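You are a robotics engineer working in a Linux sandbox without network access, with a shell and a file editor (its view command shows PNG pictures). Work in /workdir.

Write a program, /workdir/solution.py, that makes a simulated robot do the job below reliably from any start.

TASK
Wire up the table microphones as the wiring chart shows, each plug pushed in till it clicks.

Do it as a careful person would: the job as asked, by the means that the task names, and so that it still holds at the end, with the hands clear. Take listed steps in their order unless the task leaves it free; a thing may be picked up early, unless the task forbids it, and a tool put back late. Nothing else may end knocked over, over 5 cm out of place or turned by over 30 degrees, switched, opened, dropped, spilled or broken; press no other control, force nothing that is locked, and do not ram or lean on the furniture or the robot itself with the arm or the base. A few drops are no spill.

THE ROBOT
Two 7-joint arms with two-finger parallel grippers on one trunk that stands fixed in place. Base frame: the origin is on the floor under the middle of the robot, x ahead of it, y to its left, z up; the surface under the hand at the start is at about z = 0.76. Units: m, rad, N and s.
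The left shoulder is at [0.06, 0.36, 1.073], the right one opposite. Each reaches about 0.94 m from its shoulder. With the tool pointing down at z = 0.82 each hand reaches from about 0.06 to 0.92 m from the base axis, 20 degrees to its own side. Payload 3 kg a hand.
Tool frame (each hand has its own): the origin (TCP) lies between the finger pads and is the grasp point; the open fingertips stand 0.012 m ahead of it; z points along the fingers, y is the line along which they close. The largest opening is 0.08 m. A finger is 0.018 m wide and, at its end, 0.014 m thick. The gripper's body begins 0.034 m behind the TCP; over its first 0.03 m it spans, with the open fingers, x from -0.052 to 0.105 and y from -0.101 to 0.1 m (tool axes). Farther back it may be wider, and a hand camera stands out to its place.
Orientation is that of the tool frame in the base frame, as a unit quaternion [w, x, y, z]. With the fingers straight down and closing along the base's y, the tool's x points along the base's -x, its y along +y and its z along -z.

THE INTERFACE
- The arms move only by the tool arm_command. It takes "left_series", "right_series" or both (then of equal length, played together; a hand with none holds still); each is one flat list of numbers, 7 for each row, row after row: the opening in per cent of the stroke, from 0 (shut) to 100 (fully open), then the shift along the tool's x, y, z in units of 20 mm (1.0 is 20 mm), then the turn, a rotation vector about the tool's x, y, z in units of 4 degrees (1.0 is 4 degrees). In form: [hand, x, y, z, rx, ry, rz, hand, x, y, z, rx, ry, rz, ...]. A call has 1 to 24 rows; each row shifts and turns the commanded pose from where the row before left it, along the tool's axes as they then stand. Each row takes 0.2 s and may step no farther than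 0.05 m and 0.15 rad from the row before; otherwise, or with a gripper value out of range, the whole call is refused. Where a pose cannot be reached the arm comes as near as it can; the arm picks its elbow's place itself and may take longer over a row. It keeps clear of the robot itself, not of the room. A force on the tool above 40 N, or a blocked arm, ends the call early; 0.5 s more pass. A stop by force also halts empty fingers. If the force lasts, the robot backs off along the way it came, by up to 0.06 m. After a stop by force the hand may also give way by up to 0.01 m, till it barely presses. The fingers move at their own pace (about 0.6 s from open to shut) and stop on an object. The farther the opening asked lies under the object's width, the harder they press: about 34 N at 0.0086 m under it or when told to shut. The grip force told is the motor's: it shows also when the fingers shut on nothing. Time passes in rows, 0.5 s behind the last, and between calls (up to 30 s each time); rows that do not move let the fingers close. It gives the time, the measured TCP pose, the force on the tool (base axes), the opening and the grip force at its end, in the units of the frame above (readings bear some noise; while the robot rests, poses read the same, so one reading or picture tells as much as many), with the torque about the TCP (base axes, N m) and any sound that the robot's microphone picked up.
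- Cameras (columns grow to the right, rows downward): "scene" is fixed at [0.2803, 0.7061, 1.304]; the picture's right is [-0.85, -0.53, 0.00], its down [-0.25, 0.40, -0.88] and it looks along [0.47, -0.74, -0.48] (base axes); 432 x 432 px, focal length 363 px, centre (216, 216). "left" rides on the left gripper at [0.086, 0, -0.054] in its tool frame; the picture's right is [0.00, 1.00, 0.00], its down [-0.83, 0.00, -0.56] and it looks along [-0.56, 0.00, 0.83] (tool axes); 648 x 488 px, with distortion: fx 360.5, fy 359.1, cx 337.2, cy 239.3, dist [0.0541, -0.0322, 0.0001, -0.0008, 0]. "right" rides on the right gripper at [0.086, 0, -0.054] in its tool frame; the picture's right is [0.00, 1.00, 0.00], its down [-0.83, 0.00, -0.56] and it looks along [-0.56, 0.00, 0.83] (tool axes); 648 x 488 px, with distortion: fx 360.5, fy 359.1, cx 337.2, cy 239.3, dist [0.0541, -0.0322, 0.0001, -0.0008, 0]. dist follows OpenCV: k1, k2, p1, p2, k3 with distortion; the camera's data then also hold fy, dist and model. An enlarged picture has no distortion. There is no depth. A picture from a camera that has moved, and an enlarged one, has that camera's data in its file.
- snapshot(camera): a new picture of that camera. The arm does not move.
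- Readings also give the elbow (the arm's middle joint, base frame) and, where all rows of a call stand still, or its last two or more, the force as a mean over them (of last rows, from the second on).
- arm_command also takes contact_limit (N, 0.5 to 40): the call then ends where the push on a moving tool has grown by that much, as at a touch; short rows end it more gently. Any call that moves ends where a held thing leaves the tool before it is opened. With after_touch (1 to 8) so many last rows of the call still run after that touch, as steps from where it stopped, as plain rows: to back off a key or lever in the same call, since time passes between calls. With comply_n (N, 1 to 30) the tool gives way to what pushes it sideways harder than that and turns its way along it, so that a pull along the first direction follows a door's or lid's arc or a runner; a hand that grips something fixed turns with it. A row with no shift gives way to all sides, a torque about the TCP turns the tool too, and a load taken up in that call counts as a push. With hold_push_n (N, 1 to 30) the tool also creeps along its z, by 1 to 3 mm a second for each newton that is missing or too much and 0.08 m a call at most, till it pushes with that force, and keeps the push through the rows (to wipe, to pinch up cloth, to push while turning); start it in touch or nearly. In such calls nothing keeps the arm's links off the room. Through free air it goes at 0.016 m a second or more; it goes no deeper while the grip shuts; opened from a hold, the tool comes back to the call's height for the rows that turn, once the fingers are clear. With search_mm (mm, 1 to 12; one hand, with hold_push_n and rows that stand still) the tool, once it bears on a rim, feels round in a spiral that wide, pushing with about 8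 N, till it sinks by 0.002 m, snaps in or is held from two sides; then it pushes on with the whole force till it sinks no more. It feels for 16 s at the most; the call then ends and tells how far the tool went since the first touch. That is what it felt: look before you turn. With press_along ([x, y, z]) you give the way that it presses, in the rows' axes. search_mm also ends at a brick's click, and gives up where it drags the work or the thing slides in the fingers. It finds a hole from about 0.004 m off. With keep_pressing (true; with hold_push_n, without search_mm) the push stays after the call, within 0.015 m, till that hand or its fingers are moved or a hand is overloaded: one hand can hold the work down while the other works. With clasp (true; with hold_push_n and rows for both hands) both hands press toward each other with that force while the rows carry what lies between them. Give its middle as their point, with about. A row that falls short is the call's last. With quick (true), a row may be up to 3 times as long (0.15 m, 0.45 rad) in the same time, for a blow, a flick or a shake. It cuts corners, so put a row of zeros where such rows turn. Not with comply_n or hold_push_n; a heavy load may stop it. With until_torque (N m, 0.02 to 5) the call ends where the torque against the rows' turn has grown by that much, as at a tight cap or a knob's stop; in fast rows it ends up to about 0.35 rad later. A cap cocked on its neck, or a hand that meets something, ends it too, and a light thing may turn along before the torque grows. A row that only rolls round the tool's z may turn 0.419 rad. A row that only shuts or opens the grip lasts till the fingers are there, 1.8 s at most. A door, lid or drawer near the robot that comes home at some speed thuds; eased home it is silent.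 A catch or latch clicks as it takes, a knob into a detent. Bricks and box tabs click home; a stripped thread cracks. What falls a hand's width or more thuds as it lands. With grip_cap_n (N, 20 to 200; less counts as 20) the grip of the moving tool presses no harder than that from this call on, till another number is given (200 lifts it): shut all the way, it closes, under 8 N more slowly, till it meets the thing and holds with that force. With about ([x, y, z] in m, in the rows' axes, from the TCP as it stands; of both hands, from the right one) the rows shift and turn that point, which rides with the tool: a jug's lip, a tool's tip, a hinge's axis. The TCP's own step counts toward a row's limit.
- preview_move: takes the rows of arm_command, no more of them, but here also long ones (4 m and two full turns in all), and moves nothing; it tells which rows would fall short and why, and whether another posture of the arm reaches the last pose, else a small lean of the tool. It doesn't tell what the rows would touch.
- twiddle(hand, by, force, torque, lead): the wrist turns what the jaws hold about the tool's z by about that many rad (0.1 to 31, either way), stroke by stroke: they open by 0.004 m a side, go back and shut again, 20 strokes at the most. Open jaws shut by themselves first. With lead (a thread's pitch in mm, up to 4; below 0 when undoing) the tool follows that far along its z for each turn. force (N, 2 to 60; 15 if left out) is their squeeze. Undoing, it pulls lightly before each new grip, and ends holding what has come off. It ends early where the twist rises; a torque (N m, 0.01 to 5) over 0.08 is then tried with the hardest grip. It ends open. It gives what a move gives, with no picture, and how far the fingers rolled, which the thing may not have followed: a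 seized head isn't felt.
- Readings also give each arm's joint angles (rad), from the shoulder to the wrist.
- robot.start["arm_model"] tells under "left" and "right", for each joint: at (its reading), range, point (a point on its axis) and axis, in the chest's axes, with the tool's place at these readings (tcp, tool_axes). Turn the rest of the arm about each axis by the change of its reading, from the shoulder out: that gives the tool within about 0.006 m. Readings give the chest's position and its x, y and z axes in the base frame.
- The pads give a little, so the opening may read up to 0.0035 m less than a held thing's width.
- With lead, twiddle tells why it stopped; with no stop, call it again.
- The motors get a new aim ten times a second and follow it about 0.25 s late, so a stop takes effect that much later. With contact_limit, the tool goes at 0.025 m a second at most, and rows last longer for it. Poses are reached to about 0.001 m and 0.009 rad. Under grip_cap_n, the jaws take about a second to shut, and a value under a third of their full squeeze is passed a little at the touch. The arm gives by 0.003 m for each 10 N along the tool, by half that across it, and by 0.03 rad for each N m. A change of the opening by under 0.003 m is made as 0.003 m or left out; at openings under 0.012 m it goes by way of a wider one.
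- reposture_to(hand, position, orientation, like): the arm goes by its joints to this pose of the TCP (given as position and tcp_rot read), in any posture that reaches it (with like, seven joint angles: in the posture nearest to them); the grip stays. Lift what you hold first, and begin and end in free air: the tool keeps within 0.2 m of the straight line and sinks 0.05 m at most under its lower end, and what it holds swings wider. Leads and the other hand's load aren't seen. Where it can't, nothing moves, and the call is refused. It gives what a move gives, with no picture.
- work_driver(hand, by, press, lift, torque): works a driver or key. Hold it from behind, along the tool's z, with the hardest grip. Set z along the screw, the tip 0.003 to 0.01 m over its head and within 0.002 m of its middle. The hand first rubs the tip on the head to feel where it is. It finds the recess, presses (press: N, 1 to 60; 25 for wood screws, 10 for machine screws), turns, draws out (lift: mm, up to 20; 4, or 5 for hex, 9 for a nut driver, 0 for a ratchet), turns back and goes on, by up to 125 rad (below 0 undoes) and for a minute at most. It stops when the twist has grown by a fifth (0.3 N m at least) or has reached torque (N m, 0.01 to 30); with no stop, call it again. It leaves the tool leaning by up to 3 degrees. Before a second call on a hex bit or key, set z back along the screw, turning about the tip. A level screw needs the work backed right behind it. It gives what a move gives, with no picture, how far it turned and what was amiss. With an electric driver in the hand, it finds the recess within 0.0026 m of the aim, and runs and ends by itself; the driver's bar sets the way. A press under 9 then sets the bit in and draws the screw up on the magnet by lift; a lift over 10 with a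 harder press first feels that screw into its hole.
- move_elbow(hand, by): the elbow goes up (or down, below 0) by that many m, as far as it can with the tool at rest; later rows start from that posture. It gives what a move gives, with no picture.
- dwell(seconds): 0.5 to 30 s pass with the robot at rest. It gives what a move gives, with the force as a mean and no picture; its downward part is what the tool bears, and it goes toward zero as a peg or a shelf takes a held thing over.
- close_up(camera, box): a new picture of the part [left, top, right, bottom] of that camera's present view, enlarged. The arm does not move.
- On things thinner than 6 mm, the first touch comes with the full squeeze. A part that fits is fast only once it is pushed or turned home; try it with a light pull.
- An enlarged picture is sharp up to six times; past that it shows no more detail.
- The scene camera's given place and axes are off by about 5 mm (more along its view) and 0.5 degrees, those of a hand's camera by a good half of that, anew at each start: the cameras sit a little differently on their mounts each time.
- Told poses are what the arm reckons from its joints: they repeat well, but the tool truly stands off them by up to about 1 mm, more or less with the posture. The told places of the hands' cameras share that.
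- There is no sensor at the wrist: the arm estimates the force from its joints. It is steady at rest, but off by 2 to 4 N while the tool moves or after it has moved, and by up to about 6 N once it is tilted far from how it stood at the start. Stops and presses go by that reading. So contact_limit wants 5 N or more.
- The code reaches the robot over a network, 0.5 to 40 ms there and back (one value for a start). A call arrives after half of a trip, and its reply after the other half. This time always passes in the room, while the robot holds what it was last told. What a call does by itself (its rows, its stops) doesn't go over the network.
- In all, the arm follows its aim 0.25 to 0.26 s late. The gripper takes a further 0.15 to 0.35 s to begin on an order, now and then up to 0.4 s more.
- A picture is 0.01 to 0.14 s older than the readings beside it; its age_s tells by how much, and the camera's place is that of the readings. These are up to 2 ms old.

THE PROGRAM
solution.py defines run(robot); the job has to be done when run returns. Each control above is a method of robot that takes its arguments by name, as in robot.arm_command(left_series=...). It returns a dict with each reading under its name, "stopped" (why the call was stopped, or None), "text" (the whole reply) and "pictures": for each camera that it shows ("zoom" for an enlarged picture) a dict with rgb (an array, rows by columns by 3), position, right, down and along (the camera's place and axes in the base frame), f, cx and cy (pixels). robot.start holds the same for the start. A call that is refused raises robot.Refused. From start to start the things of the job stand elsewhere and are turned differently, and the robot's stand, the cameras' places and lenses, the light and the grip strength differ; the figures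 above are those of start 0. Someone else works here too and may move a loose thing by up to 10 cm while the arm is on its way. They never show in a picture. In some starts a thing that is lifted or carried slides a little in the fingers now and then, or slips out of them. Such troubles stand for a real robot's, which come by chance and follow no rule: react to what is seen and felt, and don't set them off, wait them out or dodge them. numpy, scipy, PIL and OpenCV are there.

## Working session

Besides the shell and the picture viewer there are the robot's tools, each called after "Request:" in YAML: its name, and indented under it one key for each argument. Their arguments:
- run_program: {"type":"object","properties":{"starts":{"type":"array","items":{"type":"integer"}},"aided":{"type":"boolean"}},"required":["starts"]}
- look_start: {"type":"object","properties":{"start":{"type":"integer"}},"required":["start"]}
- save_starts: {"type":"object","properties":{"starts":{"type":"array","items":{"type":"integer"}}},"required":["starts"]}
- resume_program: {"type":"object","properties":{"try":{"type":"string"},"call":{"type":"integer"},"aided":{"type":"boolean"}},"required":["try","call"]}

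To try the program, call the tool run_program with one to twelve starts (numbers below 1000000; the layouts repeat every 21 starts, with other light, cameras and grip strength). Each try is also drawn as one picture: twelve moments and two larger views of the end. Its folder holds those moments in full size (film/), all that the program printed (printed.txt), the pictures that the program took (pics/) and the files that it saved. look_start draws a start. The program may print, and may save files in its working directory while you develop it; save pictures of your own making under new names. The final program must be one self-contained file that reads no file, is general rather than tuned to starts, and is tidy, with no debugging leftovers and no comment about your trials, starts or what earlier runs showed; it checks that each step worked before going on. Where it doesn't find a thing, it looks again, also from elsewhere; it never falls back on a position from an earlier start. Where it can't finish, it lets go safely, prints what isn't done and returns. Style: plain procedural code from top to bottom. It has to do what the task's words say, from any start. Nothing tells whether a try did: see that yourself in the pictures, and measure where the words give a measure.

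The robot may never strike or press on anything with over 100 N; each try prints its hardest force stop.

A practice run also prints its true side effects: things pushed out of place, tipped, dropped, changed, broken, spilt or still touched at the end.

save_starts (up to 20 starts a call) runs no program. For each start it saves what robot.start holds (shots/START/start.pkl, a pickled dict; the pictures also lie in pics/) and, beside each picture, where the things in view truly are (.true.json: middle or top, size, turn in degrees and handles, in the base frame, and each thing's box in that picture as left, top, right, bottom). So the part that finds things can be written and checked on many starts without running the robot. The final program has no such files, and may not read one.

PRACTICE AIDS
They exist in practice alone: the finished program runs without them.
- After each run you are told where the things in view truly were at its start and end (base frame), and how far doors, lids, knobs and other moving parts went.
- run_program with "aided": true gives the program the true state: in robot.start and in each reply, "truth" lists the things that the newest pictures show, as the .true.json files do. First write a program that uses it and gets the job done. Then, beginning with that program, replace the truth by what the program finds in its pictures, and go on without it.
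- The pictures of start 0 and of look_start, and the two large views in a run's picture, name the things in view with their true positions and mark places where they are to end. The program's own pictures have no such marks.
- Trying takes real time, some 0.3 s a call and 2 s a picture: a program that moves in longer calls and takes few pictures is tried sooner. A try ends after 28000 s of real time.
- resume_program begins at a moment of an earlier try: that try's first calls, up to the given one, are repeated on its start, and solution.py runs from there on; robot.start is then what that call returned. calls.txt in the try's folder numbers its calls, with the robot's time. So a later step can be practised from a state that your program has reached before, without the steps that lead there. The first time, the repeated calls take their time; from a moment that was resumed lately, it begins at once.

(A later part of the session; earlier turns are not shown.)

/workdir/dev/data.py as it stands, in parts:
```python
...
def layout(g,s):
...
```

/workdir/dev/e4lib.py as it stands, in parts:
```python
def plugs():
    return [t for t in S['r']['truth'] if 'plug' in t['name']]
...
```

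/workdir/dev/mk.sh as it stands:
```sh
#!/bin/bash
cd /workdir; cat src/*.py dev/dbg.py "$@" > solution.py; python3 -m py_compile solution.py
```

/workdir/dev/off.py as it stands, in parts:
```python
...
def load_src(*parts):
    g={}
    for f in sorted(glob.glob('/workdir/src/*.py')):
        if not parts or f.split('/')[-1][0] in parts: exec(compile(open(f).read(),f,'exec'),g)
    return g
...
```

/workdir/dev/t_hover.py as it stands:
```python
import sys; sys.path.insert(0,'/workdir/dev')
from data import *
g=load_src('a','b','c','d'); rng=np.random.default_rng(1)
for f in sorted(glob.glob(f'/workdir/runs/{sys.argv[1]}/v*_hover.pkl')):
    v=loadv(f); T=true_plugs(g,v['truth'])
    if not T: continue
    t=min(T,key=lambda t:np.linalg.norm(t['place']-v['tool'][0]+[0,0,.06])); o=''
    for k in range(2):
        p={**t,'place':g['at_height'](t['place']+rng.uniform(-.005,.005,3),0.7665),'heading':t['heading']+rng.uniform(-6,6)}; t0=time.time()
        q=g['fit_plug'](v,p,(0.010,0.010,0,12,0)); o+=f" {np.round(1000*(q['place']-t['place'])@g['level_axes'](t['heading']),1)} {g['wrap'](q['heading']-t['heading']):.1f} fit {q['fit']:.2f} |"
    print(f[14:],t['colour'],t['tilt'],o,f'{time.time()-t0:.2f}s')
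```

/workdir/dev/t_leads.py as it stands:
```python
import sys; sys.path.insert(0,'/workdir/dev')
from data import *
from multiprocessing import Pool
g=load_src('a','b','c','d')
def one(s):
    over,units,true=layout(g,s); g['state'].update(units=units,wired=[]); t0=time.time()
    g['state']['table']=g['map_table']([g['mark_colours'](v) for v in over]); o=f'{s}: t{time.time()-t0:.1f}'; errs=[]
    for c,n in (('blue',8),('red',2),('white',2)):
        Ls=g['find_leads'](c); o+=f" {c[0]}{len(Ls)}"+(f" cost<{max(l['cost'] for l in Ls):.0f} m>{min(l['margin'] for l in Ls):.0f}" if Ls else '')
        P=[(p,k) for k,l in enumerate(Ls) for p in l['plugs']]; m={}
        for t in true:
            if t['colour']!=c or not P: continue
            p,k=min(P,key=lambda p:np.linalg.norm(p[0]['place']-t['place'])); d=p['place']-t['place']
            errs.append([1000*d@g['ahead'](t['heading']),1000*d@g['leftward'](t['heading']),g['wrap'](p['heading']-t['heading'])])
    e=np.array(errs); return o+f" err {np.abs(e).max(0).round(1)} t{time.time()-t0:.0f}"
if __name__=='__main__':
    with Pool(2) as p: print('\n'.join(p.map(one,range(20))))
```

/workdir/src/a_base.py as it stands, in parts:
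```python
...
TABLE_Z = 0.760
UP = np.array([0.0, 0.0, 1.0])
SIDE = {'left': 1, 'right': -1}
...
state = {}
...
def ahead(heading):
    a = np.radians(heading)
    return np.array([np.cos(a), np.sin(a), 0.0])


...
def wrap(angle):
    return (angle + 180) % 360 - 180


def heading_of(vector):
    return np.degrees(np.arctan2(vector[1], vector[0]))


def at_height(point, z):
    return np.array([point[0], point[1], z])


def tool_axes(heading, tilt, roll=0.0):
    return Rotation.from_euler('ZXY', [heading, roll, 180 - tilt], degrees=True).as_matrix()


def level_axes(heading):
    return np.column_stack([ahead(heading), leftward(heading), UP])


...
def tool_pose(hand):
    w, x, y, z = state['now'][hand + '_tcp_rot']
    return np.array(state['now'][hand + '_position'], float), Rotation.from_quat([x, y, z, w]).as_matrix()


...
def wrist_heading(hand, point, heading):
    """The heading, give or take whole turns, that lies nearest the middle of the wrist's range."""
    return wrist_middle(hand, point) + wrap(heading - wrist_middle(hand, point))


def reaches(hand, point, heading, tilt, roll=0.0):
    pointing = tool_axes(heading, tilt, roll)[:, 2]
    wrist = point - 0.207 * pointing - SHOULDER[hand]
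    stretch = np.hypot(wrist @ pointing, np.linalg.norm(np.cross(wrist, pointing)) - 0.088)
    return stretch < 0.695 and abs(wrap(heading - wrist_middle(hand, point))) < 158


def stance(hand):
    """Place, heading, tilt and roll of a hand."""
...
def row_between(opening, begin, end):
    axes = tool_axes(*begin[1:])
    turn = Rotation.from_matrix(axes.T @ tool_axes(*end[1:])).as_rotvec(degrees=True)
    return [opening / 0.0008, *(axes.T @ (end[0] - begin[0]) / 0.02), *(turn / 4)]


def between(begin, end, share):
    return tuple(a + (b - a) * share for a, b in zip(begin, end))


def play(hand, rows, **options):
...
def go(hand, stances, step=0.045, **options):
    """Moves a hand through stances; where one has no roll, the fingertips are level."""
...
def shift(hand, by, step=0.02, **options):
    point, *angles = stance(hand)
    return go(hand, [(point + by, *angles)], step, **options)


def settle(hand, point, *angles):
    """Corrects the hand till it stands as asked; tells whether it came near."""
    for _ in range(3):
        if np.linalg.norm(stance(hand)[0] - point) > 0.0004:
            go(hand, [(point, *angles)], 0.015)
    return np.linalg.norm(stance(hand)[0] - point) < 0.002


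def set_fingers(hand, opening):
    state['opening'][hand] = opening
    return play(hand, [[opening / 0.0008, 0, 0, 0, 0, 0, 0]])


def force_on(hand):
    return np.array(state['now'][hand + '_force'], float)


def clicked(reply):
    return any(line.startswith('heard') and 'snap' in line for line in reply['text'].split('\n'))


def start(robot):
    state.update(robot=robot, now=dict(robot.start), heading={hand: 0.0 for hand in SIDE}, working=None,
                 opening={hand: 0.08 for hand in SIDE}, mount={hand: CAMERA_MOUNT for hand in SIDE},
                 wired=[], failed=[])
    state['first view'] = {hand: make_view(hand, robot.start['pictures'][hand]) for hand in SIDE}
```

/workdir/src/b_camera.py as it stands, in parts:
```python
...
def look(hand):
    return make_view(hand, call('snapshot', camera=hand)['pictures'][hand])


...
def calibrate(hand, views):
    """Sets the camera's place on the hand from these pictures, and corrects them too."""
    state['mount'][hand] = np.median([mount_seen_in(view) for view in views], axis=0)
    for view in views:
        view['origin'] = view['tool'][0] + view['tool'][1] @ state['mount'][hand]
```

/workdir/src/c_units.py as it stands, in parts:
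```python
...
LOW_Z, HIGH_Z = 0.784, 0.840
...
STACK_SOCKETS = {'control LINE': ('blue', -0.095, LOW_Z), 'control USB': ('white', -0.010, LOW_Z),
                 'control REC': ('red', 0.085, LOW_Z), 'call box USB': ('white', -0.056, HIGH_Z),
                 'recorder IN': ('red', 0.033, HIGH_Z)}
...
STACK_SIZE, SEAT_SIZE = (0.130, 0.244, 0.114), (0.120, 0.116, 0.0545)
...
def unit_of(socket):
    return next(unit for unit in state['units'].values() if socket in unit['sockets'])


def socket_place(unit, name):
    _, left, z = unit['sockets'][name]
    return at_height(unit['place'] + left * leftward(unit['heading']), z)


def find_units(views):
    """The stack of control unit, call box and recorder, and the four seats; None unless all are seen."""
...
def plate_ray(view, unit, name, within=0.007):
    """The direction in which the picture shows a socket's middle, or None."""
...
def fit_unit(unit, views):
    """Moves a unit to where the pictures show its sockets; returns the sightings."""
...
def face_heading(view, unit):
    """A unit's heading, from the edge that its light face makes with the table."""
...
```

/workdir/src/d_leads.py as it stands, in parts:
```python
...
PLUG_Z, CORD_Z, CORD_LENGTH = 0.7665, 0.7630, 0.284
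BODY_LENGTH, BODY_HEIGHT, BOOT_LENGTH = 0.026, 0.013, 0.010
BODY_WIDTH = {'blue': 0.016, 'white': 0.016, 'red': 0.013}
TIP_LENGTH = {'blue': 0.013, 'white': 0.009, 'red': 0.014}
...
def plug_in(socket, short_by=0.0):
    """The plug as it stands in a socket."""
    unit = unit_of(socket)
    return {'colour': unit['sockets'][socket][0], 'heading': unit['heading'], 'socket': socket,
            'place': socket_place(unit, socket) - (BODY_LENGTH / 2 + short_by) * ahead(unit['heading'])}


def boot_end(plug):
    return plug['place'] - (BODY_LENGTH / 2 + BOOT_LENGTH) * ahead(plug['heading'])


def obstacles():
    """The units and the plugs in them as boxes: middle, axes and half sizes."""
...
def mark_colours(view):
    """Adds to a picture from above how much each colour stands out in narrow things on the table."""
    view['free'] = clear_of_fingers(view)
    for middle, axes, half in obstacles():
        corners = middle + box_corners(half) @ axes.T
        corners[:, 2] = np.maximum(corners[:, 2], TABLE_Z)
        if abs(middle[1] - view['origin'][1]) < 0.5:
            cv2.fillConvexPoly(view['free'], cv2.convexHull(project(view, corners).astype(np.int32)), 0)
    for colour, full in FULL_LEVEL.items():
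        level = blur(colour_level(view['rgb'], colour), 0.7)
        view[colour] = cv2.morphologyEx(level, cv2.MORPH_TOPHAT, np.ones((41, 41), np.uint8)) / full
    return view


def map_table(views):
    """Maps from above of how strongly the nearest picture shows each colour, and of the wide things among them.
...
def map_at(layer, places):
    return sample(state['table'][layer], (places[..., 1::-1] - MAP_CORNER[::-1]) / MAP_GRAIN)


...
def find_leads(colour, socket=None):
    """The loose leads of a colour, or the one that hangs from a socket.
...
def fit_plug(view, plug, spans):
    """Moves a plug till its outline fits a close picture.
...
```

```bash
cd /workdir; sed -i 's/corners\[:, 2\] = np.maximum(corners\[:, 2\], TABLE_Z)/corners[:, 2] = np.maximum(corners[:, 2], TABLE_Z + 0.012)/' src/d_leads.py
cat > src/e_moves.py <<'E'


# ---------------------------------------------------------------- moving and looking

TRAVEL_Z, CARRY_Z = 0.90, 0.82
# Points on a hand in its tool frame: fingers, body, the nose on its front and the camera behind.
HAND_OUTLINE = np.array(
    [(x, y, z) for x in (-0.009, 0.009) for y, z in ((-0.045, -0.025), (-0.028, 0.012), (0, 0.012), (0.028, 0.012), (0.045, -0.025))]
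    + [(x, y, z) for y in np.linspace(-0.101, 0.101, 15) for x, z in ((-0.017, -0.034), (0.017, -0.034), (-0.03, -0.07), (0.03, -0.07))]
    + [(-0.052, y, -0.046) for y in (-0.01, 0.01)]
    + [(x, y, z) for y in (-0.02, 0, 0.02) for x, z in ((0.08, -0.034), (0.105, -0.064), (0.06, -0.06))])
STATIONS = {'left': (0.37, 0.19, 0.01), 'right': (0.0, -0.25, -0.50)}


def hand_room(point, *angles):
    """The least distance between a hand in this stance and the obstacles; below 0 where they overlap."""
    outline = point + HAND_OUTLINE @ tool_axes(*angles).T
    middles, axes, halves = state['obstacles']
    outside = np.abs((outline - middles[:, None]) @ axes) - halves[:, None]
    return (np.linalg.norm(np.maximum(outside, 0), axis=-1) + np.minimum(outside.max(-1), 0)).min()


def way_room(stances):
    return min(hand_room(*between(*ends, share)) for ends in zip(stances, stances[1:]) for share in np.linspace(0, 1, 16))


def note_obstacles():
    state['obstacles'] = [np.array(column) for column in zip(*obstacles())]


def travel(hand, point, heading, tilt, roll=0.0):
    """Takes an empty hand to a stance, over the top of whatever is between; the other one stands aside."""
    if state['working'] not in (None, hand):
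        park(state['working'])
    state['working'] = hand
    here = stance(hand)
    there = (point, wrist_heading(hand, point, heading), tilt, roll)
    level = max(TRAVEL_Z, min(here[0][2], point[2]))
    stances = [there]
    if here[0][2] < level - 0.005:
        stances.insert(0, (at_height(here[0], level), *here[1:]))
    if point[2] < level - 0.005:
        stances.insert(-1, (at_height(point, level), *there[1:]))
    return go(hand, stances)


def park(hand):
    state['working'] = None
    travel(hand, np.array([0.36, 0.36 * SIDE[hand], 0.98]), 0, 0)
    state['working'] = None


def survey_units():
    """Finds all units; where one is missed, looks again from other places."""
    views = []
    park('left')
    for x, z, aside in ((0.62, 0.925, 0.0), (0.58, 0.95, 0.10), (0.65, 0.91, -0.10)):
        for hand, stops in (('right', (-0.52, -0.25)), ('left', (0.0, 0.26))):
            seen = []
            for y in stops:
                travel(hand, np.array([x, y + aside, z]), 0, 22)
                seen.append(look(hand))
            calibrate(hand, seen + [state['first view'][hand]])
            views += seen
        state['units'] = find_units(views)
        if state['units']:
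            for unit in state['units'].values():
                fit_unit(unit, views)
            note_obstacles()
            for view in views: dbg_keep(view, 'unit')
            return True
    return False


def scan_table(hands, aside=0.0):
    """Maps the table in front of these hands."""
    views = []
    for hand in sorted(hands, key=lambda hand: hand != state['working']):
        state['opening'][hand] = 0.08
        stops = STATIONS[hand]
        for y in stops if stance(hand)[0][1] > np.mean(stops) else stops[::-1]:
            travel(hand, np.array([0.655, y + aside * SIDE[hand], 1.0]), 0, -18)
            view = look(hand)
            dbg_keep(view, 'over')
            views.append(mark_colours(view))
    state['table'] = map_table(views)


def measure_socket(hand, socket):
    """Looks at a socket from close by and moves its unit to what is seen; tells whether it was found."""
    unit = unit_of(socket)
    for back, aside in ((0.05, 0.0), (0.07, 0.02), (0.06, -0.03)):
        travel(hand, socket_place(unit, socket) + level_axes(unit['heading']) @ [-back, aside, 0.07], unit['heading'], 20)
        view = look(hand)
        dbg_keep(view, 'socket')
        ray = plate_ray(view, unit, socket, 0.022)
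        if ray is not None:
            was = dict(unit)
            for _ in range(2):
                mouth = view['origin'] + ray * (unit['sockets'][socket][2] - view['origin'][2]) / ray[2]
                unit['place'] = unit['place'] + mouth - socket_place(unit, socket)
                unit['heading'] = face_heading(view, unit)
                unit['place'] = unit['place'] + mouth - socket_place(unit, socket)
                finer = plate_ray(view, unit, socket, 0.004)
                ray = ray if finer is None else finer
            note_obstacles()
            dbg('  socket', socket, hand, 'moved', 1000 * (mouth - socket_place(was, socket))[:2], 'turned', unit['heading'] - was['heading'])
            return True
    return False
E
cat > src/f_plug.py <<'E'


# ---------------------------------------------------------------- handling a plug

# A grip: the hand's tilt and roll, how far behind the body's middle it takes a plug, how far
# the fingertips stay over the table, and how much it is disliked.
GRIPS = [(20, 0, 0.005, 0.0055, 0.0), (10, 0, 0.004, 0.0055, 0.2), (10, 10, 0.004, 0.006, 1.0),
         (10, -10, 0.004, 0.006, 1.0), (30, 0, 0.011, 0.004, 0.6), (30, 0, 0.015, 0.002, 1.2)]
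SEAT_TOP_Z = TABLE_Z + SEAT_SIZE[2]


def grip_stance(plug, grip):
    tilt, roll, back, lift, _ = grip
    rise = lift + 0.012 * np.cos(np.radians(tilt)) + 0.009 * np.sin(np.radians(tilt)) - BODY_HEIGHT / 2
    return plug['place'] + tool_axes(plug['heading'], 0, roll) @ [back, 0, -rise], plug['heading'], tilt, roll


def holding_stance(held, plug):
    """Where the hand stands when the plug that it holds lies like this one."""
    point = plug['place'] - tool_axes(plug['heading'], held['tilt']) @ held['middle']
    return point, wrist_heading(held['hand'], point, plug['heading']), held['tilt'], 0.0


def still_holds(held):
    return state['now'][held['hand'] + '_opening'] > held['width'] - 0.003


def let_go(hand, colour):
    set_fingers(hand, BODY_WIDTH[colour] + 0.012)
    shift(hand, 0.04 * UP)


def pick_up(hand, plug, grip):
    """Takes a plug off the table; gives how it sits in the hand, or None."""
    colour = plug['colour']
    state['opening'][hand] = BODY_WIDTH[colour] + 0.012
    point, *angles = grip_stance(plug, grip)
    travel(hand, point + 0.05 * UP, *angles)
    view = look(hand)
    dbg_keep(view, 'hover')
    seen = fit_plug(view, plug, (0.011, 0.011, 0, 14, 0))
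    dbg('  hover', hand, colour, 'fit', seen['fit'], 1000 * (seen['place'] - plug['place'])[:2], seen['heading'] - plug['heading'])
    point, heading, *angles = grip_stance(seen, grip)
    angles = wrist_heading(hand, point, heading), *angles
    if seen['fit'] < 0.3 or hand_room(point, *angles) < 0:
        return None
    go(hand, [(point + 0.02 * UP, *angles)], 0.02)
    touched = go(hand, [(point, *angles)], 0.005, contact_limit=9)['stopped']
    if not touched and settle(hand, point, *angles):
        set_fingers(hand, 0.0)
        point, axes = tool_pose(hand)
        middle = axes.T @ (seen['place'] + (0.0013 if grip[1] else 0) * UP - point)
        held = {'hand': hand, 'colour': colour, 'middle': middle * [1, 0, 1], 'tilt': stance(hand)[2],
                'width': state['now'][hand + '_opening']}
        dbg('  gripped', held['width'], 1000 * middle, stance(hand), force_on(hand))
        if -0.0035 < held['width'] - BODY_WIDTH[colour] < 0.001:
            shift(hand, (CARRY_Z - point[2]) * UP)
            DBG['held'] = held; dbg_look(hand, 'lifted')
            if still_holds(held):
                return held
    let_go(hand, colour)
    return None


def carry(held, plug):
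    """Takes the held plug to this place, round or over whatever is between; tells whether it arrived."""
    hand = held['hand']
    here, there = stance(hand), holding_stance(held, plug)
    ways = []
    for level, back in ((CARRY_Z, 0), (CARRY_Z, 0.02), (CARRY_Z, 0.05), (0.87, 0), (TRAVEL_Z, 0)):
        lifted = (at_height(here[0], max(level, here[0][2])), *here[1:])
        over = (at_height(there[0], max(level, there[0][2])), *there[1:])
        turned = [((lifted[0] + over[0]) / 2 - [back, 0, 0], *there[1:])] if back else []
        ways.append([here, lifted, *turned, over, there])
    need = min(0.008, hand_room(*here) - 0.001, hand_room(*there) - 0.001)
    way = next((way for way in ways if way_room(way) >= need), ways[-1])
    dbg('  carry way', [w is way for w in ways].index(True), way_room(way))
    return not go(hand, way[1:], 0.025)['stopped'] and still_holds(held)


def lay_down(held, plug):
    if carry(held, {**plug, 'place': plug['place'] + 0.02 * UP}):
        shift(held['hand'], -0.019 * UP, 0.005, contact_limit=7)
    let_go(held['hand'], held['colour'])


def enter(held, socket):
    """Starts the held plug into a socket; gives how far it is short of home then, or None."""
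    hand, home = held['hand'], plug_in(socket)
    inward, length = ahead(home['heading']), TIP_LENGTH[held['colour']]

    def short_by():
        point, axes = tool_pose(hand)
        return (home['place'] - point - axes @ held['middle']) @ inward

    def report(tag, reply):
        point, axes = tool_pose(hand); M = level_axes(home['heading'])
        dbg('  ', tag, np.round(1000 * ((point + axes @ held['middle'] - home['place']) @ M + [length, 0, 0]), 1), np.round(force_on(hand) @ M, 1), 'SNAP' if clicked(reply) else '')

    if not carry(held, plug_in(socket, length + 0.025)):
        return None
    dbg_look(hand, 'before')
    if not settle(hand, *holding_stance(held, plug_in(socket, length + 0.005))):
        return None
    reply = shift(hand, (0.005 + length) * inward, 0.0015, contact_limit=7)
    report('touch', reply)
    if not clicked(reply) and short_by() > length - 0.004:
        reply = play(hand, [[0] * 7] * 4, hold_push_n=9, search_mm=4, press_along=list(tool_pose(hand)[1].T @ inward))
        report('search', reply); dbg('     ', [l for l in reply['text'].split('\n') if 'search' in l or 'touch' in l])
    if clicked(reply):
        return 0.0
    return max(short_by(), 0.001) if short_by() < length - 0.002 and still_holds(held) else None


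def ease_off(hand, inward):
    """Takes the push off a hand, whose arm has given under it."""
    shift(hand, 0.0002 * min(force_on(hand) @ inward, 0) * inward)


def push_home(held, socket):
    """Pushes a started plug into the stack, which is heavy enough to stand the push."""
    hand, inward = held['hand'], ahead(unit_of(socket)['heading'])
    for _ in range(12):
        reply = shift(hand, 0.0025 * inward, 0.00125)
        dbg('     push', 1000 * (stance(hand)[0] - holding_stance(held, plug_in(socket))[0]) @ inward, force_on(hand) @ inward, clicked(reply))
        if clicked(reply) or reply['stopped'] or force_on(hand) @ inward < -30:
            break
    return clicked(reply)


def squeeze_stance(plug, side, rear, front, rise):
    """A hand set across a seat's face, and its opening.

    One fingertip is beside the plug's boot, the other is higher by rise, on the seat's top;
    rear and front tell how far they are ahead of the plug's middle.
    """
    axes = level_axes(plug['heading'])
    low, high = (plug['place'] + axes @ tip for tip in ([rear, side * 0.0138, 0.001], [front, side * 0.0138, 0.001 + rise]))
    angles = plug['heading'] + 90, 0, -np.degrees(np.arctan2(rise, front - rear))
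    return ((low + high) / 2 - 0.012 * tool_axes(*angles)[:, 2], *angles), np.linalg.norm(high - low)


def squeeze_home(socket, short_by, press):
    """Squeezes a started plug into a seat, which would slide away from a plain push.

    One finger holds the seat by its top while the other draws the plug in.
    Tells whether it clicked; None if no plug is seen in the socket.
    """
    plug, side = plug_in(socket, short_by), -np.sign(unit_of(socket)['sockets'][socket][1])
    rear, front, rise = -0.0185, 0.056, SEAT_TOP_Z - LOW_Z - 0.001
    there, opening = squeeze_stance(plug, side, rear, front, rise)
    hand = min(SIDE, key=lambda hand: (not reaches(hand, *there), hand != state['working']))
    state['opening'][hand] = min(opening, 0.08)
    travel(hand, there[0] + 0.045 * UP, *there[1:])
    view = look(hand)
    dbg_keep(view, 'side')
    seen = fit_plug(view, plug, (0.008, 0.003, 0, 0, 0))
    dbg('  side', hand, 'fit', seen['fit'], 1000 * (seen['place'] - plug['place']) @ level_axes(plug['heading']), 'room', hand_room(there[0] + 0.002 * UP, *there[1:]))
    if seen['fit'] < 0.25:
        return None
    plug = {**plug, 'place': plug['place'] + ((seen['place'] - plug['place']) @ ahead(plug['heading'])) * ahead(plug['heading'])}
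    there, opening = squeeze_stance(plug, side, rear, front, rise)
    settle(hand, there[0] + 0.004 * UP, *there[1:])
    unloaded = force_on(hand)[2]
    shift(hand, -0.008 * UP, 0.003)
    for _ in range(5):
        missing = press - (force_on(hand)[2] - unloaded)
        if missing < 1.5:
            break
        shift(hand, -min(missing / 1800, 0.004) * UP, 0.003)

    def report(tag, reply):
        p, A = tool_pose(hand); o = state['now'][hand + '_opening'] / 2; M = level_axes(plug['heading'])
        dbg('    ', tag, *[np.round(1000 * (p + A @ V(0, s * o, 0.012) - plug['place']) @ M, 1) for s in (1, -1)], np.round(force_on(hand) @ M, 1), state['now'][hand + '_grasp_force'], 'SNAP' if clicked(reply) else '')

    for step in range(1, 12):
        later, opening = squeeze_stance(plug, side, rear + 0.0022 * step, front - 0.0016 * step, rise)
        reply = play(hand, [row_between(opening, there, later), [opening / 0.0008] + [0] * 6])
        report(step, reply)
        there = later
        if clicked(reply) or reply['stopped']:
            break
    state['opening'][hand] = opening + 0.008
    shift(hand, 0.004 * UP, 0.002)
    shift(hand, 0.045 * UP)
    dbg_look(hand, 'after')
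    return clicked(reply)


def rake_stances(lead):
    """Where shut fingers come down behind a lead's cord, and where they end when they have drawn it out."""
    anchor = boot_end(lead['plugs'][0])[:2] if 'socket' in lead['plugs'][0] else None
    cord = lead['cord'] if anchor is None or np.linalg.norm(lead['cord'][0] - anchor) < 0.03 else lead['cord'][::-1]
    for spot in cord[-5:20:-2] if anchor is not None else sorted(cord[5:-5], key=lambda spot: -spot[0]):
        begin = at_height(spot + [0.014, 0], TABLE_Z + 0.0155)
        end = begin - [min(0.10, begin[0] - 0.60), 0, 0]
        if anchor is not None:
            end[:2] = anchor + (end[:2] - anchor) * min(1, np.linalg.norm(begin[:2] - anchor) / np.linalg.norm(end[:2] - anchor))
        for hand in SIDE:
            if hand_room(begin, 0, 20) > 0.003 and reaches(hand, begin, 0, 20) and map_at('plugs', begin[None]) < 0.3:
                return hand, begin, end
    return None


def rake(hand, begin, end):
    state['opening'][hand] = 0.0
    travel(hand, begin + 0.02 * UP, 0, 20)
    if not shift(hand, -0.02 * UP, 0.005, contact_limit=8)['stopped']:
        shift(hand, end - begin, 0.005, contact_limit=8)
    shift(hand, 0.04 * UP)
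E
cat > src/g_plan.py <<'E'


# ---------------------------------------------------------------- choosing the next step

def crowding(plug, grip):
    """How much lies where the fingers and the camera come down for this grip."""
    tilt, _, back, lift, _ = grip
    axes = level_axes(plug['heading'])

    def most(layer, along, across):
        patch = np.stack(np.meshgrid(along, np.append(across, -across), 0.0), -1)
        return map_at(layer, plug['place'] + patch @ axes.T).max()

    fingers = np.linspace(-0.006, 0.012, 6) - back, np.linspace(0.015, 0.028, 6)
    camera = np.linspace(-0.125, -0.075, 9) - back, np.linspace(0.003, 0.024, 4)
    return (4 * most('plugs', *fingers) + (0.7 if lift > 0.005 else 2) * most('cords', *fingers)
            + (2 * most('plugs', *camera) if tilt > 25 else 0))


def under_loop(plug):
    """Whether a plug lies where the cord between two wired sockets hangs."""
    for pair in CHART:
        if all(socket in state['wired'] for socket in pair):
            one, two = (plug_in(socket)['place'] for socket in pair)
            if min(one[1], two[1]) - 0.025 < plug['place'][1] < max(one[1], two[1]) + 0.025 and plug['place'][0] > (one[0] + two[0]) / 2 - 0.155:
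                return True
    return False


def socket_costs(socket):
    """The hands and grips that can put a plug into a socket, each with a cost for being cramped there."""
    plug = plug_in(socket, 0.0 if socket in STACK_SOCKETS else 0.006)
    costs = {}
    for grip in GRIPS:
        there = grip_stance(plug, grip)[:3]
        for hand in SIDE:
            if hand_room(*there) > -0.004 and reaches(hand, *there):
                costs[hand, grip] = max(0.006 - hand_room(*there), 0) / (0.008 if socket in STACK_SOCKETS else 0.003)
    return costs


def cheapest_grip(plug, allowed):
    """Cost, hand and grip of the best way to take a plug, out of the allowed hands and grips."""
    options = [(np.inf, None, None)]
    for grip in GRIPS:
        there = grip_stance(plug, grip)
        hands = [hand for hand in SIDE if (hand, grip) in allowed and reaches(hand, *there)]
        room = hand_room(*there) if hands else 0
        if room > 0.002:
            failures = sum(np.linalg.norm(place - plug['place']) < 0.012 and (1 + (failed == grip)) for place, failed in state['failed'])
            cost = grip[4] + crowding(plug, grip) + max(0.006 - room, 0) / 0.004 + 1.5 * failures + 2 * under_loop(plug)
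            options += [(cost + allowed[hand, grip] + 0.3 * (hand != state['working']), hand, grip) for hand in hands]
    return min(options, key=lambda option: option[0])


def trailed(plug, ends):
    """Where a lead's loose plug comes to lie when the other end of its cord is taken along these places."""
    place, heading = plug['place'], plug['heading']
    for begin, end in zip(ends, ends[1:]):
        for share in np.linspace(0.2, 1, 5):
            away = at_height(place - begin - share * (end - begin), 0)
            pulled = np.linalg.norm(away) - (CORD_LENGTH + 0.015)
            if pulled > 0:
                place = place - pulled * away / np.linalg.norm(away)
                heading += wrap(heading_of(away) - heading) * min(pulled / 0.05, 1)
    return {**plug, 'place': place, 'heading': heading}


def plug_steps(plugs, pair, allowed):
    """The ways to put one of a lead's plugs into one of the pair's open sockets: cost, plug, socket, hand and grip."""
    steps = []
    for plug, other in (plugs, plugs[::-1]):
        for socket, partner in (pair, pair[::-1]):
            if 'socket' in plug or socket in state['wired'] or (plug_in(socket)['place'][2] > LOW_Z and partner not in state['wired']):
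                continue
            cost, hand, grip = cheapest_grip(plug, allowed[socket])
            if 'socket' not in other and cost < np.inf:
                home = plug_in(socket)
                bend = home['place'] - 0.06 * ahead(home['heading'])
                span = np.linalg.norm((other['place'] - bend)[:2])
                bend += 0.04 * (bend - other['place']) / span
                rest = trailed(other, [boot_end(plug), bend])
                crossed = (rest['place'][1] - home['place'][1]) * (plug_in(partner)['place'][1] - home['place'][1]) < 0
                cost += (25 * max(0.24 - span, 0) + 3 * max(span - 0.28, 0) + 2 * crossed
                         + min(cheapest_grip(rest, allowed[partner])[0], 2.5 + cheapest_grip(rest, allowed[None])[0], 8))
            steps.append((cost, plug, socket, hand, grip))
    return steps


def best_place(plug, other, hand, grip, pair, allowed):
    """Where to lay a plug so that its lead is easiest to plug in from there: cost and the plug as it would lie."""
    options = [(np.inf, plug)]
    for x in np.arange(0.585, 0.73, 0.028):
        for y in plug['place'][1] + np.arange(-0.24, 0.25, 0.04):
            place = np.array([x, y, PLUG_Z])
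            if 'socket' in other:
                rest, away = other, place - (other['place'] - 0.07 * ahead(other['heading']))
                fits = 0.13 < np.linalg.norm(away[:2]) < 0.235
            else:
                rest = trailed(other, [boot_end(plug), place])
                away = place - rest['place']
                fits = np.linalg.norm(away) > 0.26
            moved = {**plug, 'place': place, 'heading': heading_of(away)}
            there = grip_stance(moved, grip)[:3]
            if fits and -0.66 < y < 0.56 and np.linalg.norm(place - plug['place']) > 0.03 and reaches(hand, *there) and hand_room(*there) > 0.006:
                under = map_at('cords', place + np.linspace(-0.025, 0.025, 11)[:, None] * ahead(moved['heading'])).max()
                after = min(step[0] for step in plug_steps((moved, rest), pair, allowed))
                options.append((after + 2 * under + 3 * np.linalg.norm(place - plug['place']), moved))
    return min(options, key=lambda option: option[0])


# ---------------------------------------------------------------- the job

CHART = [('control LINE', 'seat 1 IN'), ('seat 1 OUT', 'seat 2 IN'), ('seat 2 OUT', 'seat 3 IN'),
         ('seat 3 OUT', 'seat 4 IN'), ('control USB', 'call box USB'), ('control REC', 'recorder IN')]


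def plug_up(plug, other, socket, hand, grip, pair, allowed):
    """Takes a plug from the table to a socket; one that won't go in is laid down again."""
    if not measure_socket(hand, socket):
        return
    held = pick_up(hand, plug, grip)
    if not held:
        state['failed'].append((plug['place'], grip))
        return
    inward = ahead(unit_of(socket)['heading'])
    short_by = enter(held, socket)
    home = short_by == 0 or (short_by is not None and socket in STACK_SOCKETS and push_home(held, socket))
    if home or (short_by is not None and socket not in STACK_SOCKETS):
        ease_off(hand, inward)
        let_go(hand, held['colour'])
        for press in (11, 15, 19):
            if home is False:
                home = squeeze_home(socket, short_by, press)
        if home:
            state['wired'].append(socket)
            note_obstacles()
    elif still_holds(held):
        shift(hand, -0.035 * inward, 0.005)
        lay_down(held, best_place(plug, other, hand, grip, pair, allowed)[1])
    else:
        let_go(hand, held['colour'])


def next_step(leads, pair):
    """Plugs in the easiest plug; where none is easy, moves one to a better place first."""
    allowed = {socket: socket_costs(socket) for socket in pair}
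    allowed[None] = {(hand, grip): 0.0 for hand in SIDE for grip in GRIPS[:4]}
    steps = [(np.inf, None)]
    for lead in leads:
        # Leads that lie near the units go first, before wired cords come to hang over them.
        lead['rank'] = 12 * (0.75 - lead['cord'][:, 0].mean()) if len(leads) > 1 else 0.0
        unsure = 6 * ('socket' in lead['plugs'][0] and lead['margin'] < 3)
        for cost, plug, socket, hand, grip in plug_steps(lead['plugs'], pair, allowed):
            other = next(other for other in lead['plugs'] if other is not plug)
            steps.append((cost + lead['rank'] + unsure, plug_up, plug, other, socket, hand, grip, pair, allowed))
    if min(step[0] for step in steps) > 4:
        for lead in leads:
            for plug, other in (lead['plugs'], lead['plugs'][::-1]):
                cost, hand, grip = (np.inf, None, None) if 'socket' in plug else cheapest_grip(plug, allowed[None])
                if cost + lead['rank'] + 3 < min(step[0] for step in steps):
                    after, moved = best_place(plug, other, hand, grip, pair, allowed)
                    steps.append((cost + lead['rank'] + 3 + state['moves'] + after, move_plug, plug, hand, grip, moved))
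            stroke = rake_stances(lead)
            if stroke:
                steps.append((13 + lead['rank'] + 2 * state['moves'], rake, *stroke))
    cost, step, *details = min(steps, key=lambda step: step[0])
    dbg(' step', step and step.__name__, 'cost', cost, [(d['place'][:2], d['heading']) if isinstance(d, dict) else d for d in details[:5]], 'of', sorted(round(float(s[0]), 1) for s in steps)[:6])
    if step:
        state['moves'] += step is not plug_up
        step(*details)


def move_plug(plug, hand, grip, moved):
    held = pick_up(hand, plug, grip)
    if held:
        lay_down(held, moved)
    else:
        state['failed'].append((plug['place'], grip))


def wire(pair):
    """Joins two sockets with a lead, looking at the table anew before every step."""
    colour = plug_in(pair[0])['colour']
    state['moves'], misses = 0, 0
    for _ in range(10):
        done = [socket for socket in pair if socket in state['wired']]
        if len(done) == 2 or misses > 2:
            break
        scan_table(SIDE if misses else ['left' if pair[0] in STACK_SOCKETS else 'right'], 0.07 * (misses > 1))
        leads = find_leads(colour, *done)
        dbg('SCAN', pair, done, [(round(float(l['cost'])), round(float(l['margin']))) for l in leads])
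        misses = 0 if leads else misses + 1
        if leads:
            next_step(leads, pair)


def run(robot):
    start(robot)
    if survey_units():
        for pair in CHART:
            wire(pair)
    dbg_end()
    for hand in SIDE:
        park(hand)
    missing = [socket for pair in CHART for socket in pair if socket not in state['wired']]
    print('Not plugged in: ' + ', '.join(missing) if missing else 'All leads are plugged in.')
E
cat > dev/dbg.py <<'E'

import pickle
DBG = {'n': 0}
np.set_printoptions(precision=4, suppress=True, linewidth=200)
def dbg(*a):
    def f(x):
        if isinstance(x, (float, np.floating)): return round(float(x), 3 if abs(x) < 1 else 1) if abs(x) > 0.03 else round(float(x), 4)
        if isinstance(x, np.ndarray): return [f(y) for y in x]
        if isinstance(x, (tuple, list)): return [f(y) for y in x]
        return x
    with open('log.txt', 'a') as o: print(f"[{state['now']['t']:.0f}|{DBG['n']}|c{DBG.get('calls', 0)}]", *[f(x) for x in a], file=o)
def dbg_keep(view, tag):
    DBG['n'] += 1
    v = dict(view); v['rgb'] = view['rgb'].astype(np.uint8); v['truth'] = state['now'].get('truth'); v['t'] = state['now']['t']
    v['units'] = state.get('units'); v['wired'] = list(state.get('wired', [])); v['held'] = DBG.get('held')
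    v['state'] = {k: state[k] for k in ('heading', 'opening', 'mount', 'working', 'failed', 'moves') if k in state}; v['calls'] = DBG.get('calls', 0)
    pickle.dump(v, open(f"v{DBG['n']:03d}_{tag}.pkl", 'wb'))
def dbg_look(hand, tag):
    v = look(hand); dbg_keep(v, tag); return v
def dbg_end():
    dbg('END', len(state['wired']))
    if state.get('units'): scan_table(SIDE)
def V(*a): return np.array(a, float)
_call = call
def call(name, **arguments):
    DBG['calls'] = DBG.get('calls', 0) + 1
    return _call(name, **arguments)
E
cat > dev/t_plan.py <<'E'
import sys; sys.path.insert(0,'/workdir/dev')
from data import *
g=load_src(); S=g['state']
def f(x):
    if isinstance(x,(float,np.floating)): return round(float(x),2)
    if isinstance(x,(np.ndarray,tuple,list)): return [f(y) for y in x]
    return x
g['dbg']=lambda *a: print('  ',*[f(x) for x in a])
for n in ('plug_up','move_plug','rake'):
    fn=lambda *a:None; fn.__name__=n; g[n]=fn
for s in map(int,sys.argv[1:]):
    over,units,true=layout(g,s); S.update(units=units,wired=[],failed=[],working='left',moves=0); g['note_obstacles']()
    S['table']=g['map_table']([g['mark_colours'](v) for v in over]); t0=time.time()
    print(s,[ (n,[h for h in g['SIDE'] if g['reaches'](h,*g['squeeze_stance'](g['plug_in'](n,.006),-1 if 'IN' in n else 1,-.0185,.056,.0295)[0])]) for n in ('seat 1 IN','seat 1 OUT','seat 4 IN')])
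    for pair in (g['CHART'][0],g['CHART'][1],g['CHART'][4],g['CHART'][5]):
        L=g['find_leads'](g['plug_in'](pair[0])['colour'])
        g['next_step'](L,pair)
    print('   t',round(time.time()-t0))
E
python3 dev/t_plan.py 0 2 5 9 11 13 15 16 | cut -c1-230
```

```text
0 [('seat 1 IN', ['right']), ('seat 1 OUT', ['right']), ('seat 4 IN', ['right'])]
    step plug_up cost 5.93 [[[0.64, -0.56], -78.5], [[0.58, -0.24], 101.5], 'control LINE', 'right', [30, 0, 0.01, 0.0, 0.6]] of [5.9, 6.4, 7.4, 8.1, 8.5, 8.5]
    step plug_up cost 3.51 [[[0.65, -0.17], 101.5], [[0.67, -0.49], -91.5], 'seat 1 OUT', 'right', [20, 0, 0.01, 0.01, 0.0]] of [3.5, 4.9, 4.9, 5.1, 6.4, 6.7]
    step plug_up cost 7.93 [[[0.65, 0.03], -111.5], [[0.77, 0.34], 67.0], 'control USB', 'left', [30, 0, 0.01, 0.0, 0.6]] of [7.9, 8.7, 11.0, 13.0, inf, inf]
    step plug_up cost 2.0 [[[0.62, 0.33], 83.0], [[0.59, -0.0], -95.5], 'control REC', 'left', [30, 0, 0.01, 0.0, 0.6]] of [2.0, 6.5, inf]
   t 5
2 [('seat 1 IN', ['right']), ('seat 1 OUT', ['right']), ('seat 4 IN', ['right'])]
    step plug_up cost 5.55 [[[0.65, -0.56], -78.5], [[0.6, -0.24], 98.5], 'control LINE', 'right', [30, 0, 0.01, 0.0, 1.2]] of [5.5, 6.5, 7.9, 8.5, 9.0, 9.7]
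    step plug_up cost 3.12 [[[0.6, -0.24], 98.5], [[0.65, -0.56], -78.5], 'seat 1 OUT', 'right', [20, 0, 0.01, 0.01, 0.0]] of [3.1, 4.4, 4.5, 5.2, 5.3, 6.1]
    step move_plug cost 8.34 [[[0.65, -0.09], -94.5], 'left', [20, 0, 0.01, 0.01, 0.0], [[0.58, -0.17], -101.8]] of [8.3, 10.4, 11.1, 13.0, inf, inf]
    step plug_up cost 3.11 [[[0.61, 0.16], 93.0], [[0.64, -0.17], -86.0], 'control REC', 'left', [30, 0, 0.01, 0.0, 0.6]] of [3.1, 8.0, inf]
   t 6
5 [('seat 1 IN', ['left', 'right']), ('seat 1 OUT', ['right']), ('seat 4 IN', ['right'])]
    step plug_up cost 3.86 [[[0.61, -0.51], -87.0], [[0.6, -0.18], 93.0], 'control LINE', 'right', [30, 0, 0.01, 0.0, 0.6]] of [3.9, 5.2, 6.0, 7.6, 7.7, 8.8]
    step plug_up cost 4.2 [[[0.6, -0.18], 93.0], [[0.61, -0.51], -87.0], 'seat 1 OUT', 'right', [20, 0, 0.01, 0.01, 0.0]] of [4.2, 4.5, 5.4, 6.2, 6.2, 6.6]
    step move_plug cost 12.87 [[[0.67, 0.36], 98.5], 'left', [10, 0, 0.0, 0.01, 0.2], [[0.58, 0.56], 106.54]] of [12.9, 13.0, inf, inf, inf]
    step plug_up cost 3.55 [[[0.61, 0.23], 97.0], [[0.65, -0.09], -83.0], 'control REC', 'left', [30, 0, 0.01, 0.0, 0.6]] of [3.5, 6.5, inf]
   t 4
9 [('seat 1 IN', ['right']), ('seat 1 OUT', ['right']), ('seat 4 IN', ['right'])]
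    step plug_up cost 5.86 [[[0.65, -0.15], -97.0], [[0.7, 0.17], 81.5], 'seat 1 IN', 'left', [20, 0, 0.01, 0.01, 0.0]] of [5.9, 6.3, 6.9, 7.0, 7.3, 8.0]
    step plug_up cost 4.08 [[[0.6, -0.24], 93.0], [[0.61, -0.57], -85.5], 'seat 1 OUT', 'right', [20, 0, 0.01, 0.01, 0.0]] of [4.1, 4.5, 6.4, 6.5, 7.8, 11.1]
    step rake cost 13.0 ['left', [0.75, -0.05, 0.78], [0.65, -0.05, 0.78]] of [13.0, inf, inf, inf, inf]
    step move_plug cost 8.6 [[[0.63, 0.11], 101.5], 'right', [20, 0, 0.01, 0.01, 0.0], [[0.7, 0.11], 90.01]] of [8.6, 10.4, 15.0, inf, inf, inf]
   t 6
11 [('seat 1 IN', ['left']), ('seat 1 OUT', ['left']), ('seat 4 IN', ['right'])]
    step move_plug cost 9.41 [[[0.71, -0.02], -84.5], 'left', [10, 10, 0.0, 0.01, 1.0], [[0.67, -0.06], -93.51]] of [9.4, 10.5, 11.0, 12.0, 13.3, 13.7]
    step plug_up cost 3.95 [[[0.71, -0.02], -84.5], [[0.69, 0.31], 90.0], 'seat 2 IN', 'right', [10, 10, 0.0, 0.01, 1.0]] of [3.9, 4.1, 5.1, 6.3, 6.9, 7.2]
    step plug_up cost 3.89 [[[0.64, 0.4], 88.5], [[0.64, 0.07], -90.0], 'control USB', 'left', [30, 0, 0.01, 0.0, 0.6]] of [3.9, 8.2, inf]
    step plug_up cost 2.88 [[[0.59, 0.4], 90.0], [[0.6, 0.07], -90.0], 'control REC', 'left', [30, 0, 0.01, 0.0, 0.6]] of [2.9, 8.7, inf]
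   t 5
13 [('seat 1 IN', ['right']), ('seat 1 OUT', ['right']), ('seat 4 IN', ['right'])]
    step plug_up cost 7.49 [[[0.6, -0.54], -87.0], [[0.59, -0.22], 93.0], 'control LINE', 'right', [30, 0, 0.01, 0.0, 0.6]] of [7.5, 7.5, 7.9, 8.8, 11.3, 11.3]
    step plug_up cost 4.51 [[[0.65, -0.12], 88.5], [[0.64, -0.45], -91.5], 'seat 2 IN', 'right', [20, 0, 0.01, 0.01, 0.0]] of [4.5, 4.6, 5.8, 6.1, 6.5, 6.8]
    step plug_up cost 5.56 [[[0.64, 0.02], -88.5], [[0.63, 0.34], 93.0], 'control USB', 'left', [30, 0, 0.01, 0.0, 1.2]] of [5.6, 6.6, 6.7, 8.1, 13.0, inf]
    step move_plug cost 6.76 [[[0.6, -0.07], -97.0], 'left', [20, 0, 0.01, 0.01, 0.0], [[0.61, -0.11], -91.64]] of [6.8, 6.9, 8.7, 9.4, 13.0, inf]
   t 6
15 [('seat 1 IN', ['right']), ('seat 1 OUT', ['right']), ('seat 4 IN', ['right'])]
    step move_plug cost 7.8 [[[0.67, 0.1], -98.5], 'left', [20, 0, 0.01, 0.01, 0.0], [[0.64, -0.02], -97.0]] of [7.8, 7.9, 8.6, 8.7, 9.3, 9.6]
    step plug_up cost 4.44 [[[0.6, -0.51], -84.5], [[0.67, -0.2], 57.0], 'seat 1 OUT', 'right', [20, 0, 0.01, 0.01, 0.0]] of [4.4, 5.7, 6.1, 6.3, 6.7, 7.2]
    step move_plug cost 14.89 [[[0.77, -0.09], -71.5], 'right', [10, 10, 0.0, 0.01, 1.0], [[0.58, -0.29], -103.11]] of [14.9, 15.0, inf, inf, inf]
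    step move_plug cost 8.41 [[[0.67, 0.31], 93.0], 'left', [20, 0, 0.01, 0.01, 0.0], [[0.61, 0.39], 102.18]] of [8.4, 8.9, 12.6, 17.0, inf, inf]
   t 8
16 [('seat 1 IN', ['left']), ('seat 1 OUT', ['left']), ('seat 4 IN', ['right'])]
    step move_plug cost 10.68 [[[0.71, 0.03], -84.5], 'left', [10, 10, 0.0, 0.01, 1.0], [[0.58, -0.09], -107.21]] of [10.7, 11.1, 12.0, 13.0, 13.3, 13.5]
    step plug_up cost 5.44 [[[0.6, -0.43], -88.5], [[0.6, -0.1], 91.5], 'seat 1 OUT', 'right', [20, 0, 0.01, 0.01, 0.0]] of [5.4, 6.6, 7.8, 8.0, 8.4, 8.6]
    step rake cost 15.0 ['left', [0.76, 0.13, 0.78], [0.66, 0.13, 0.78]] of [15.0, 19.2, inf, inf, inf]
    step move_plug cost 9.27 [[[0.68, 0.0], -90.0], 'left', [10, 0, 0.0, 0.01, 0.2], [[0.64, -0.16], -93.84]] of [9.3, 9.3, 11.3, 17.0, inf, inf]
   t 6
```

```bash
cd /workdir; python3 - <<'E'
f='src/g_plan.py'; s=open(f).read()
a="""                cost += (25 * max(0.24 - span, 0) + 3 * max(span - 0.28, 0) + 2 * crossed
"""
b="""                doubled = (other['place'] - plug['place']) @ (other['place'] - home['place']) < 0
                cost += (25 * max(0.24 - span, 0) + 4 * max(span - 0.28, 0) + 2 * crossed + 8 * doubled
"""
assert a in s; open(f,'w').write(s.replace(a,b))
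E
dev/mk.sh; wc -l solution.py
```

```text
1159 solution.py
```

Request:
run_program:
  starts: [28,24,32]
  aided: true

```text
start 28: the program ran to its end; ended at 1130 s after 869 calls; force stops 2, the hardest at 40 N; side effects: none; picture: runs/026_start28/film.png
truly, at the start (base frame, m): red audio lead middle [0.599, 0.041, 0.763]; red audio plug middle [0.589, 0.206, 0.766], turned 4.0 degrees; red audio plug middle [0.61, -0.123, 0.766], turned -176.0 degrees; white usb lead middle [0.656, 0.06, 0.763]; white usb plug middle [0.651, 0.222, 0.766], turned 2.0 degrees; white usb plug middle [0.66, -0.103, 0.766], turned -178.0 degrees; blue network lead middle [0.712, 0.038, 0.763]; blue network plug middle [0.69, 0.202, 0.766], turned 7.0 degrees; blue network plug middle [0.733, -0.125, 0.766], turned -173.0 degrees; blue network lead middle [0.591, -0.454, 0.763]; blue network plug middle [0.577, -0.29, 0.766], turned 5.0 degrees; blue network plug middle [0.605, -0.618, 0.766], turned -175.0 degrees; blue network lead middle [0.659, -0.47, 0.763]; blue network plug middle [0.657, -0.306, 0.766], turned 1.0 degrees; blue network plug middle [0.661, -0.635, 0.766], turned -179.0 degrees; blue network lead middle [0.691, -0.393, 0.763]
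truly, at the end (base frame, m): red audio lead middle [0.715, 0.145, 0.802]; red audio plug middle [0.799, 0.192, 0.784], turned -82.0 degrees; red audio plug middle [0.806, 0.14, 0.84], turned -82.0 degrees; white usb lead middle [0.728, 0.056, 0.802]; white usb plug middle [0.81, 0.099, 0.784], turned -86.0 degrees; white usb plug middle [0.817, 0.052, 0.84], turned -80.0 degrees; blue network lead middle [0.72, -0.036, 0.773]; blue network plug middle [0.825, 0.014, 0.784], turned -82.0 degrees; blue network plug middle [0.789, -0.084, 0.784], turned -87.0 degrees; blue network lead middle [0.686, -0.183, 0.773]; blue network plug middle [0.789, -0.147, 0.784], turned -91.0 degrees; blue network plug middle [0.754, -0.241, 0.784], turned -86.0 degrees; blue network lead middle [0.691, -0.452, 0.769]; blue network plug middle [0.78, -0.397, 0.784], turned -94.0 degrees; blue network plug middle [0.771, -0.517, 0.767], turned -80.0 degrees; blue network lead middle [0.697, -0.428, 0.775]
Not plugged in: seat 2 OUT, seat 3 IN, seat 3 OUT, seat 4 IN

start 24: the program ran to its end; ended at 1053 s after 836 calls; force stops 4, the hardest at 40 N; side effects: none; picture: runs/026_start24/film.png
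truly, at the start (base frame, m): red audio lead middle [0.662, 0.104, 0.763]; red audio plug middle [0.657, 0.269, 0.766], turned 2.0 degrees; red audio plug middle [0.666, -0.061, 0.766], turned -178.0 degrees; white usb lead middle [0.739, 0.126, 0.763]; white usb plug middle [0.75, 0.288, 0.766], turned -4.0 degrees; white usb plug middle [0.728, -0.036, 0.766], turned 176.0 degrees; blue network lead middle [0.686, 0.173, 0.763]; blue network plug middle [0.685, 0.337, 0.766], turned 0.0 degrees; blue network plug middle [0.686, 0.008, 0.766], turned -180.0 degrees; blue network lead middle [0.591, -0.42, 0.763]; blue network plug middle [0.591, -0.255, 0.766], turned 0.0 degrees; blue network plug middle [0.591, -0.584, 0.766], turned 180.0 degrees; blue network lead middle [0.636, -0.406, 0.763]; blue network plug middle [0.645, -0.242, 0.766], turned -3.0 degrees; blue network plug middle [0.626, -0.57, 0.766], turned 177.0 degrees; blue network lead middle [0.689, -0.344, 0.763]
truly, at the end (base frame, m): red audio lead middle [0.695, 0.185, 0.802]; red audio plug middle [0.783, 0.221, 0.784], turned -89.0 degrees; red audio plug middle [0.784, 0.169, 0.84], turned -87.0 degrees; white usb lead middle [0.758, 0.153, 0.835]; white usb plug middle [0.782, 0.128, 0.783], turned -93.0 degrees; white usb plug middle [0.783, 0.082, 0.841], turned -94.0 degrees; blue network lead middle [0.73, 0.088, 0.785]; blue network plug middle [0.696, 0.238, 0.768], turned 30.0 degrees; blue network plug middle [0.786, -0.031, 0.784], turned -97.0 degrees; blue network lead middle [0.684, -0.347, 0.767]; blue network plug middle [0.796, -0.251, 0.783], turned -76.0 degrees; blue network plug middle [0.61, -0.487, 0.767], turned 146.0 degrees; blue network lead middle [0.691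, -0.449, 0.773]; blue network plug middle [0.785, -0.409, 0.784], turned -96.0 degrees; blue network plug middle [0.772, -0.508, 0.784], turned -92.0 degrees; blue network lead middle [0.709, -0.138, 0.773]
Not plugged in: control LINE, seat 1 IN, seat 2 OUT, seat 3 IN

start 32: the program ran to its end; ended at 979 s after 730 calls; force stops 3, the hardest at 40 N; side effects: none; picture: runs/026_start32/film.png
truly, at the start (base frame, m): red audio lead middle [0.593, 0.236, 0.763]; red audio plug middle [0.59, 0.401, 0.766], turned 1.0 degrees; red audio plug middle [0.596, 0.071, 0.766], turned -179.0 degrees; white usb lead middle [0.639, 0.237, 0.763]; white usb plug middle [0.638, 0.399, 0.766], turned 0.0 degrees; white usb plug middle [0.64, 0.074, 0.766], turned -180.0 degrees; blue network lead middle [0.696, 0.143, 0.763]; blue network plug middle [0.687, 0.307, 0.766], turned 3.0 degrees; blue network plug middle [0.704, -0.021, 0.766], turned -177.0 degrees; blue network lead middle [0.603, -0.208, 0.763]; blue network plug middle [0.608, -0.043, 0.766], turned -1.0 degrees; blue network plug middle [0.599, -0.372, 0.766], turned 179.0 degrees; blue network lead middle [0.65, -0.177, 0.763]; blue network plug middle [0.659, -0.012, 0.766], turned -3.0 degrees; blue network plug middle [0.64, -0.341, 0.766], turned 177.0 degrees; blue network lead middle [0.725, -0.303, 0.763]
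truly, at the end (base frame, m): red audio lead middle [0.664, 0.319, 0.796]; red audio plug middle [0.735, 0.382, 0.784], turned -74.0 degrees; red audio plug middle [0.75, 0.332, 0.84], turned -74.0 degrees; white usb lead middle [0.68, 0.248, 0.796]; white usb plug middle [0.758, 0.291, 0.784], turned -80.0 degrees; white usb plug middle [0.772, 0.246, 0.84], turned -74.0 degrees; blue network lead middle [0.708, 0.265, 0.798]; blue network plug middle [0.784, 0.209, 0.784], turned -76.0 degrees; blue network plug middle [0.733, 0.269, 0.778], turned -28.0 degrees; blue network lead middle [0.72, -0.292, 0.77]; blue network plug middle [0.787, -0.254, 0.784], turned -90.0 degrees; blue network plug middle [0.825, -0.335, 0.783], turned -114.0 degrees; blue network lead middle [0.721, 0.045, 0.774]; blue network plug middle [0.789, -0.028, 0.784], turned -94.0 degrees; blue network plug middle [0.789, 0.053, 0.784], turned -91.0 degrees; blue network lead middle [0.698, -0.136, 0.773]
Not plugged in: seat 1 IN, seat 4 IN
```

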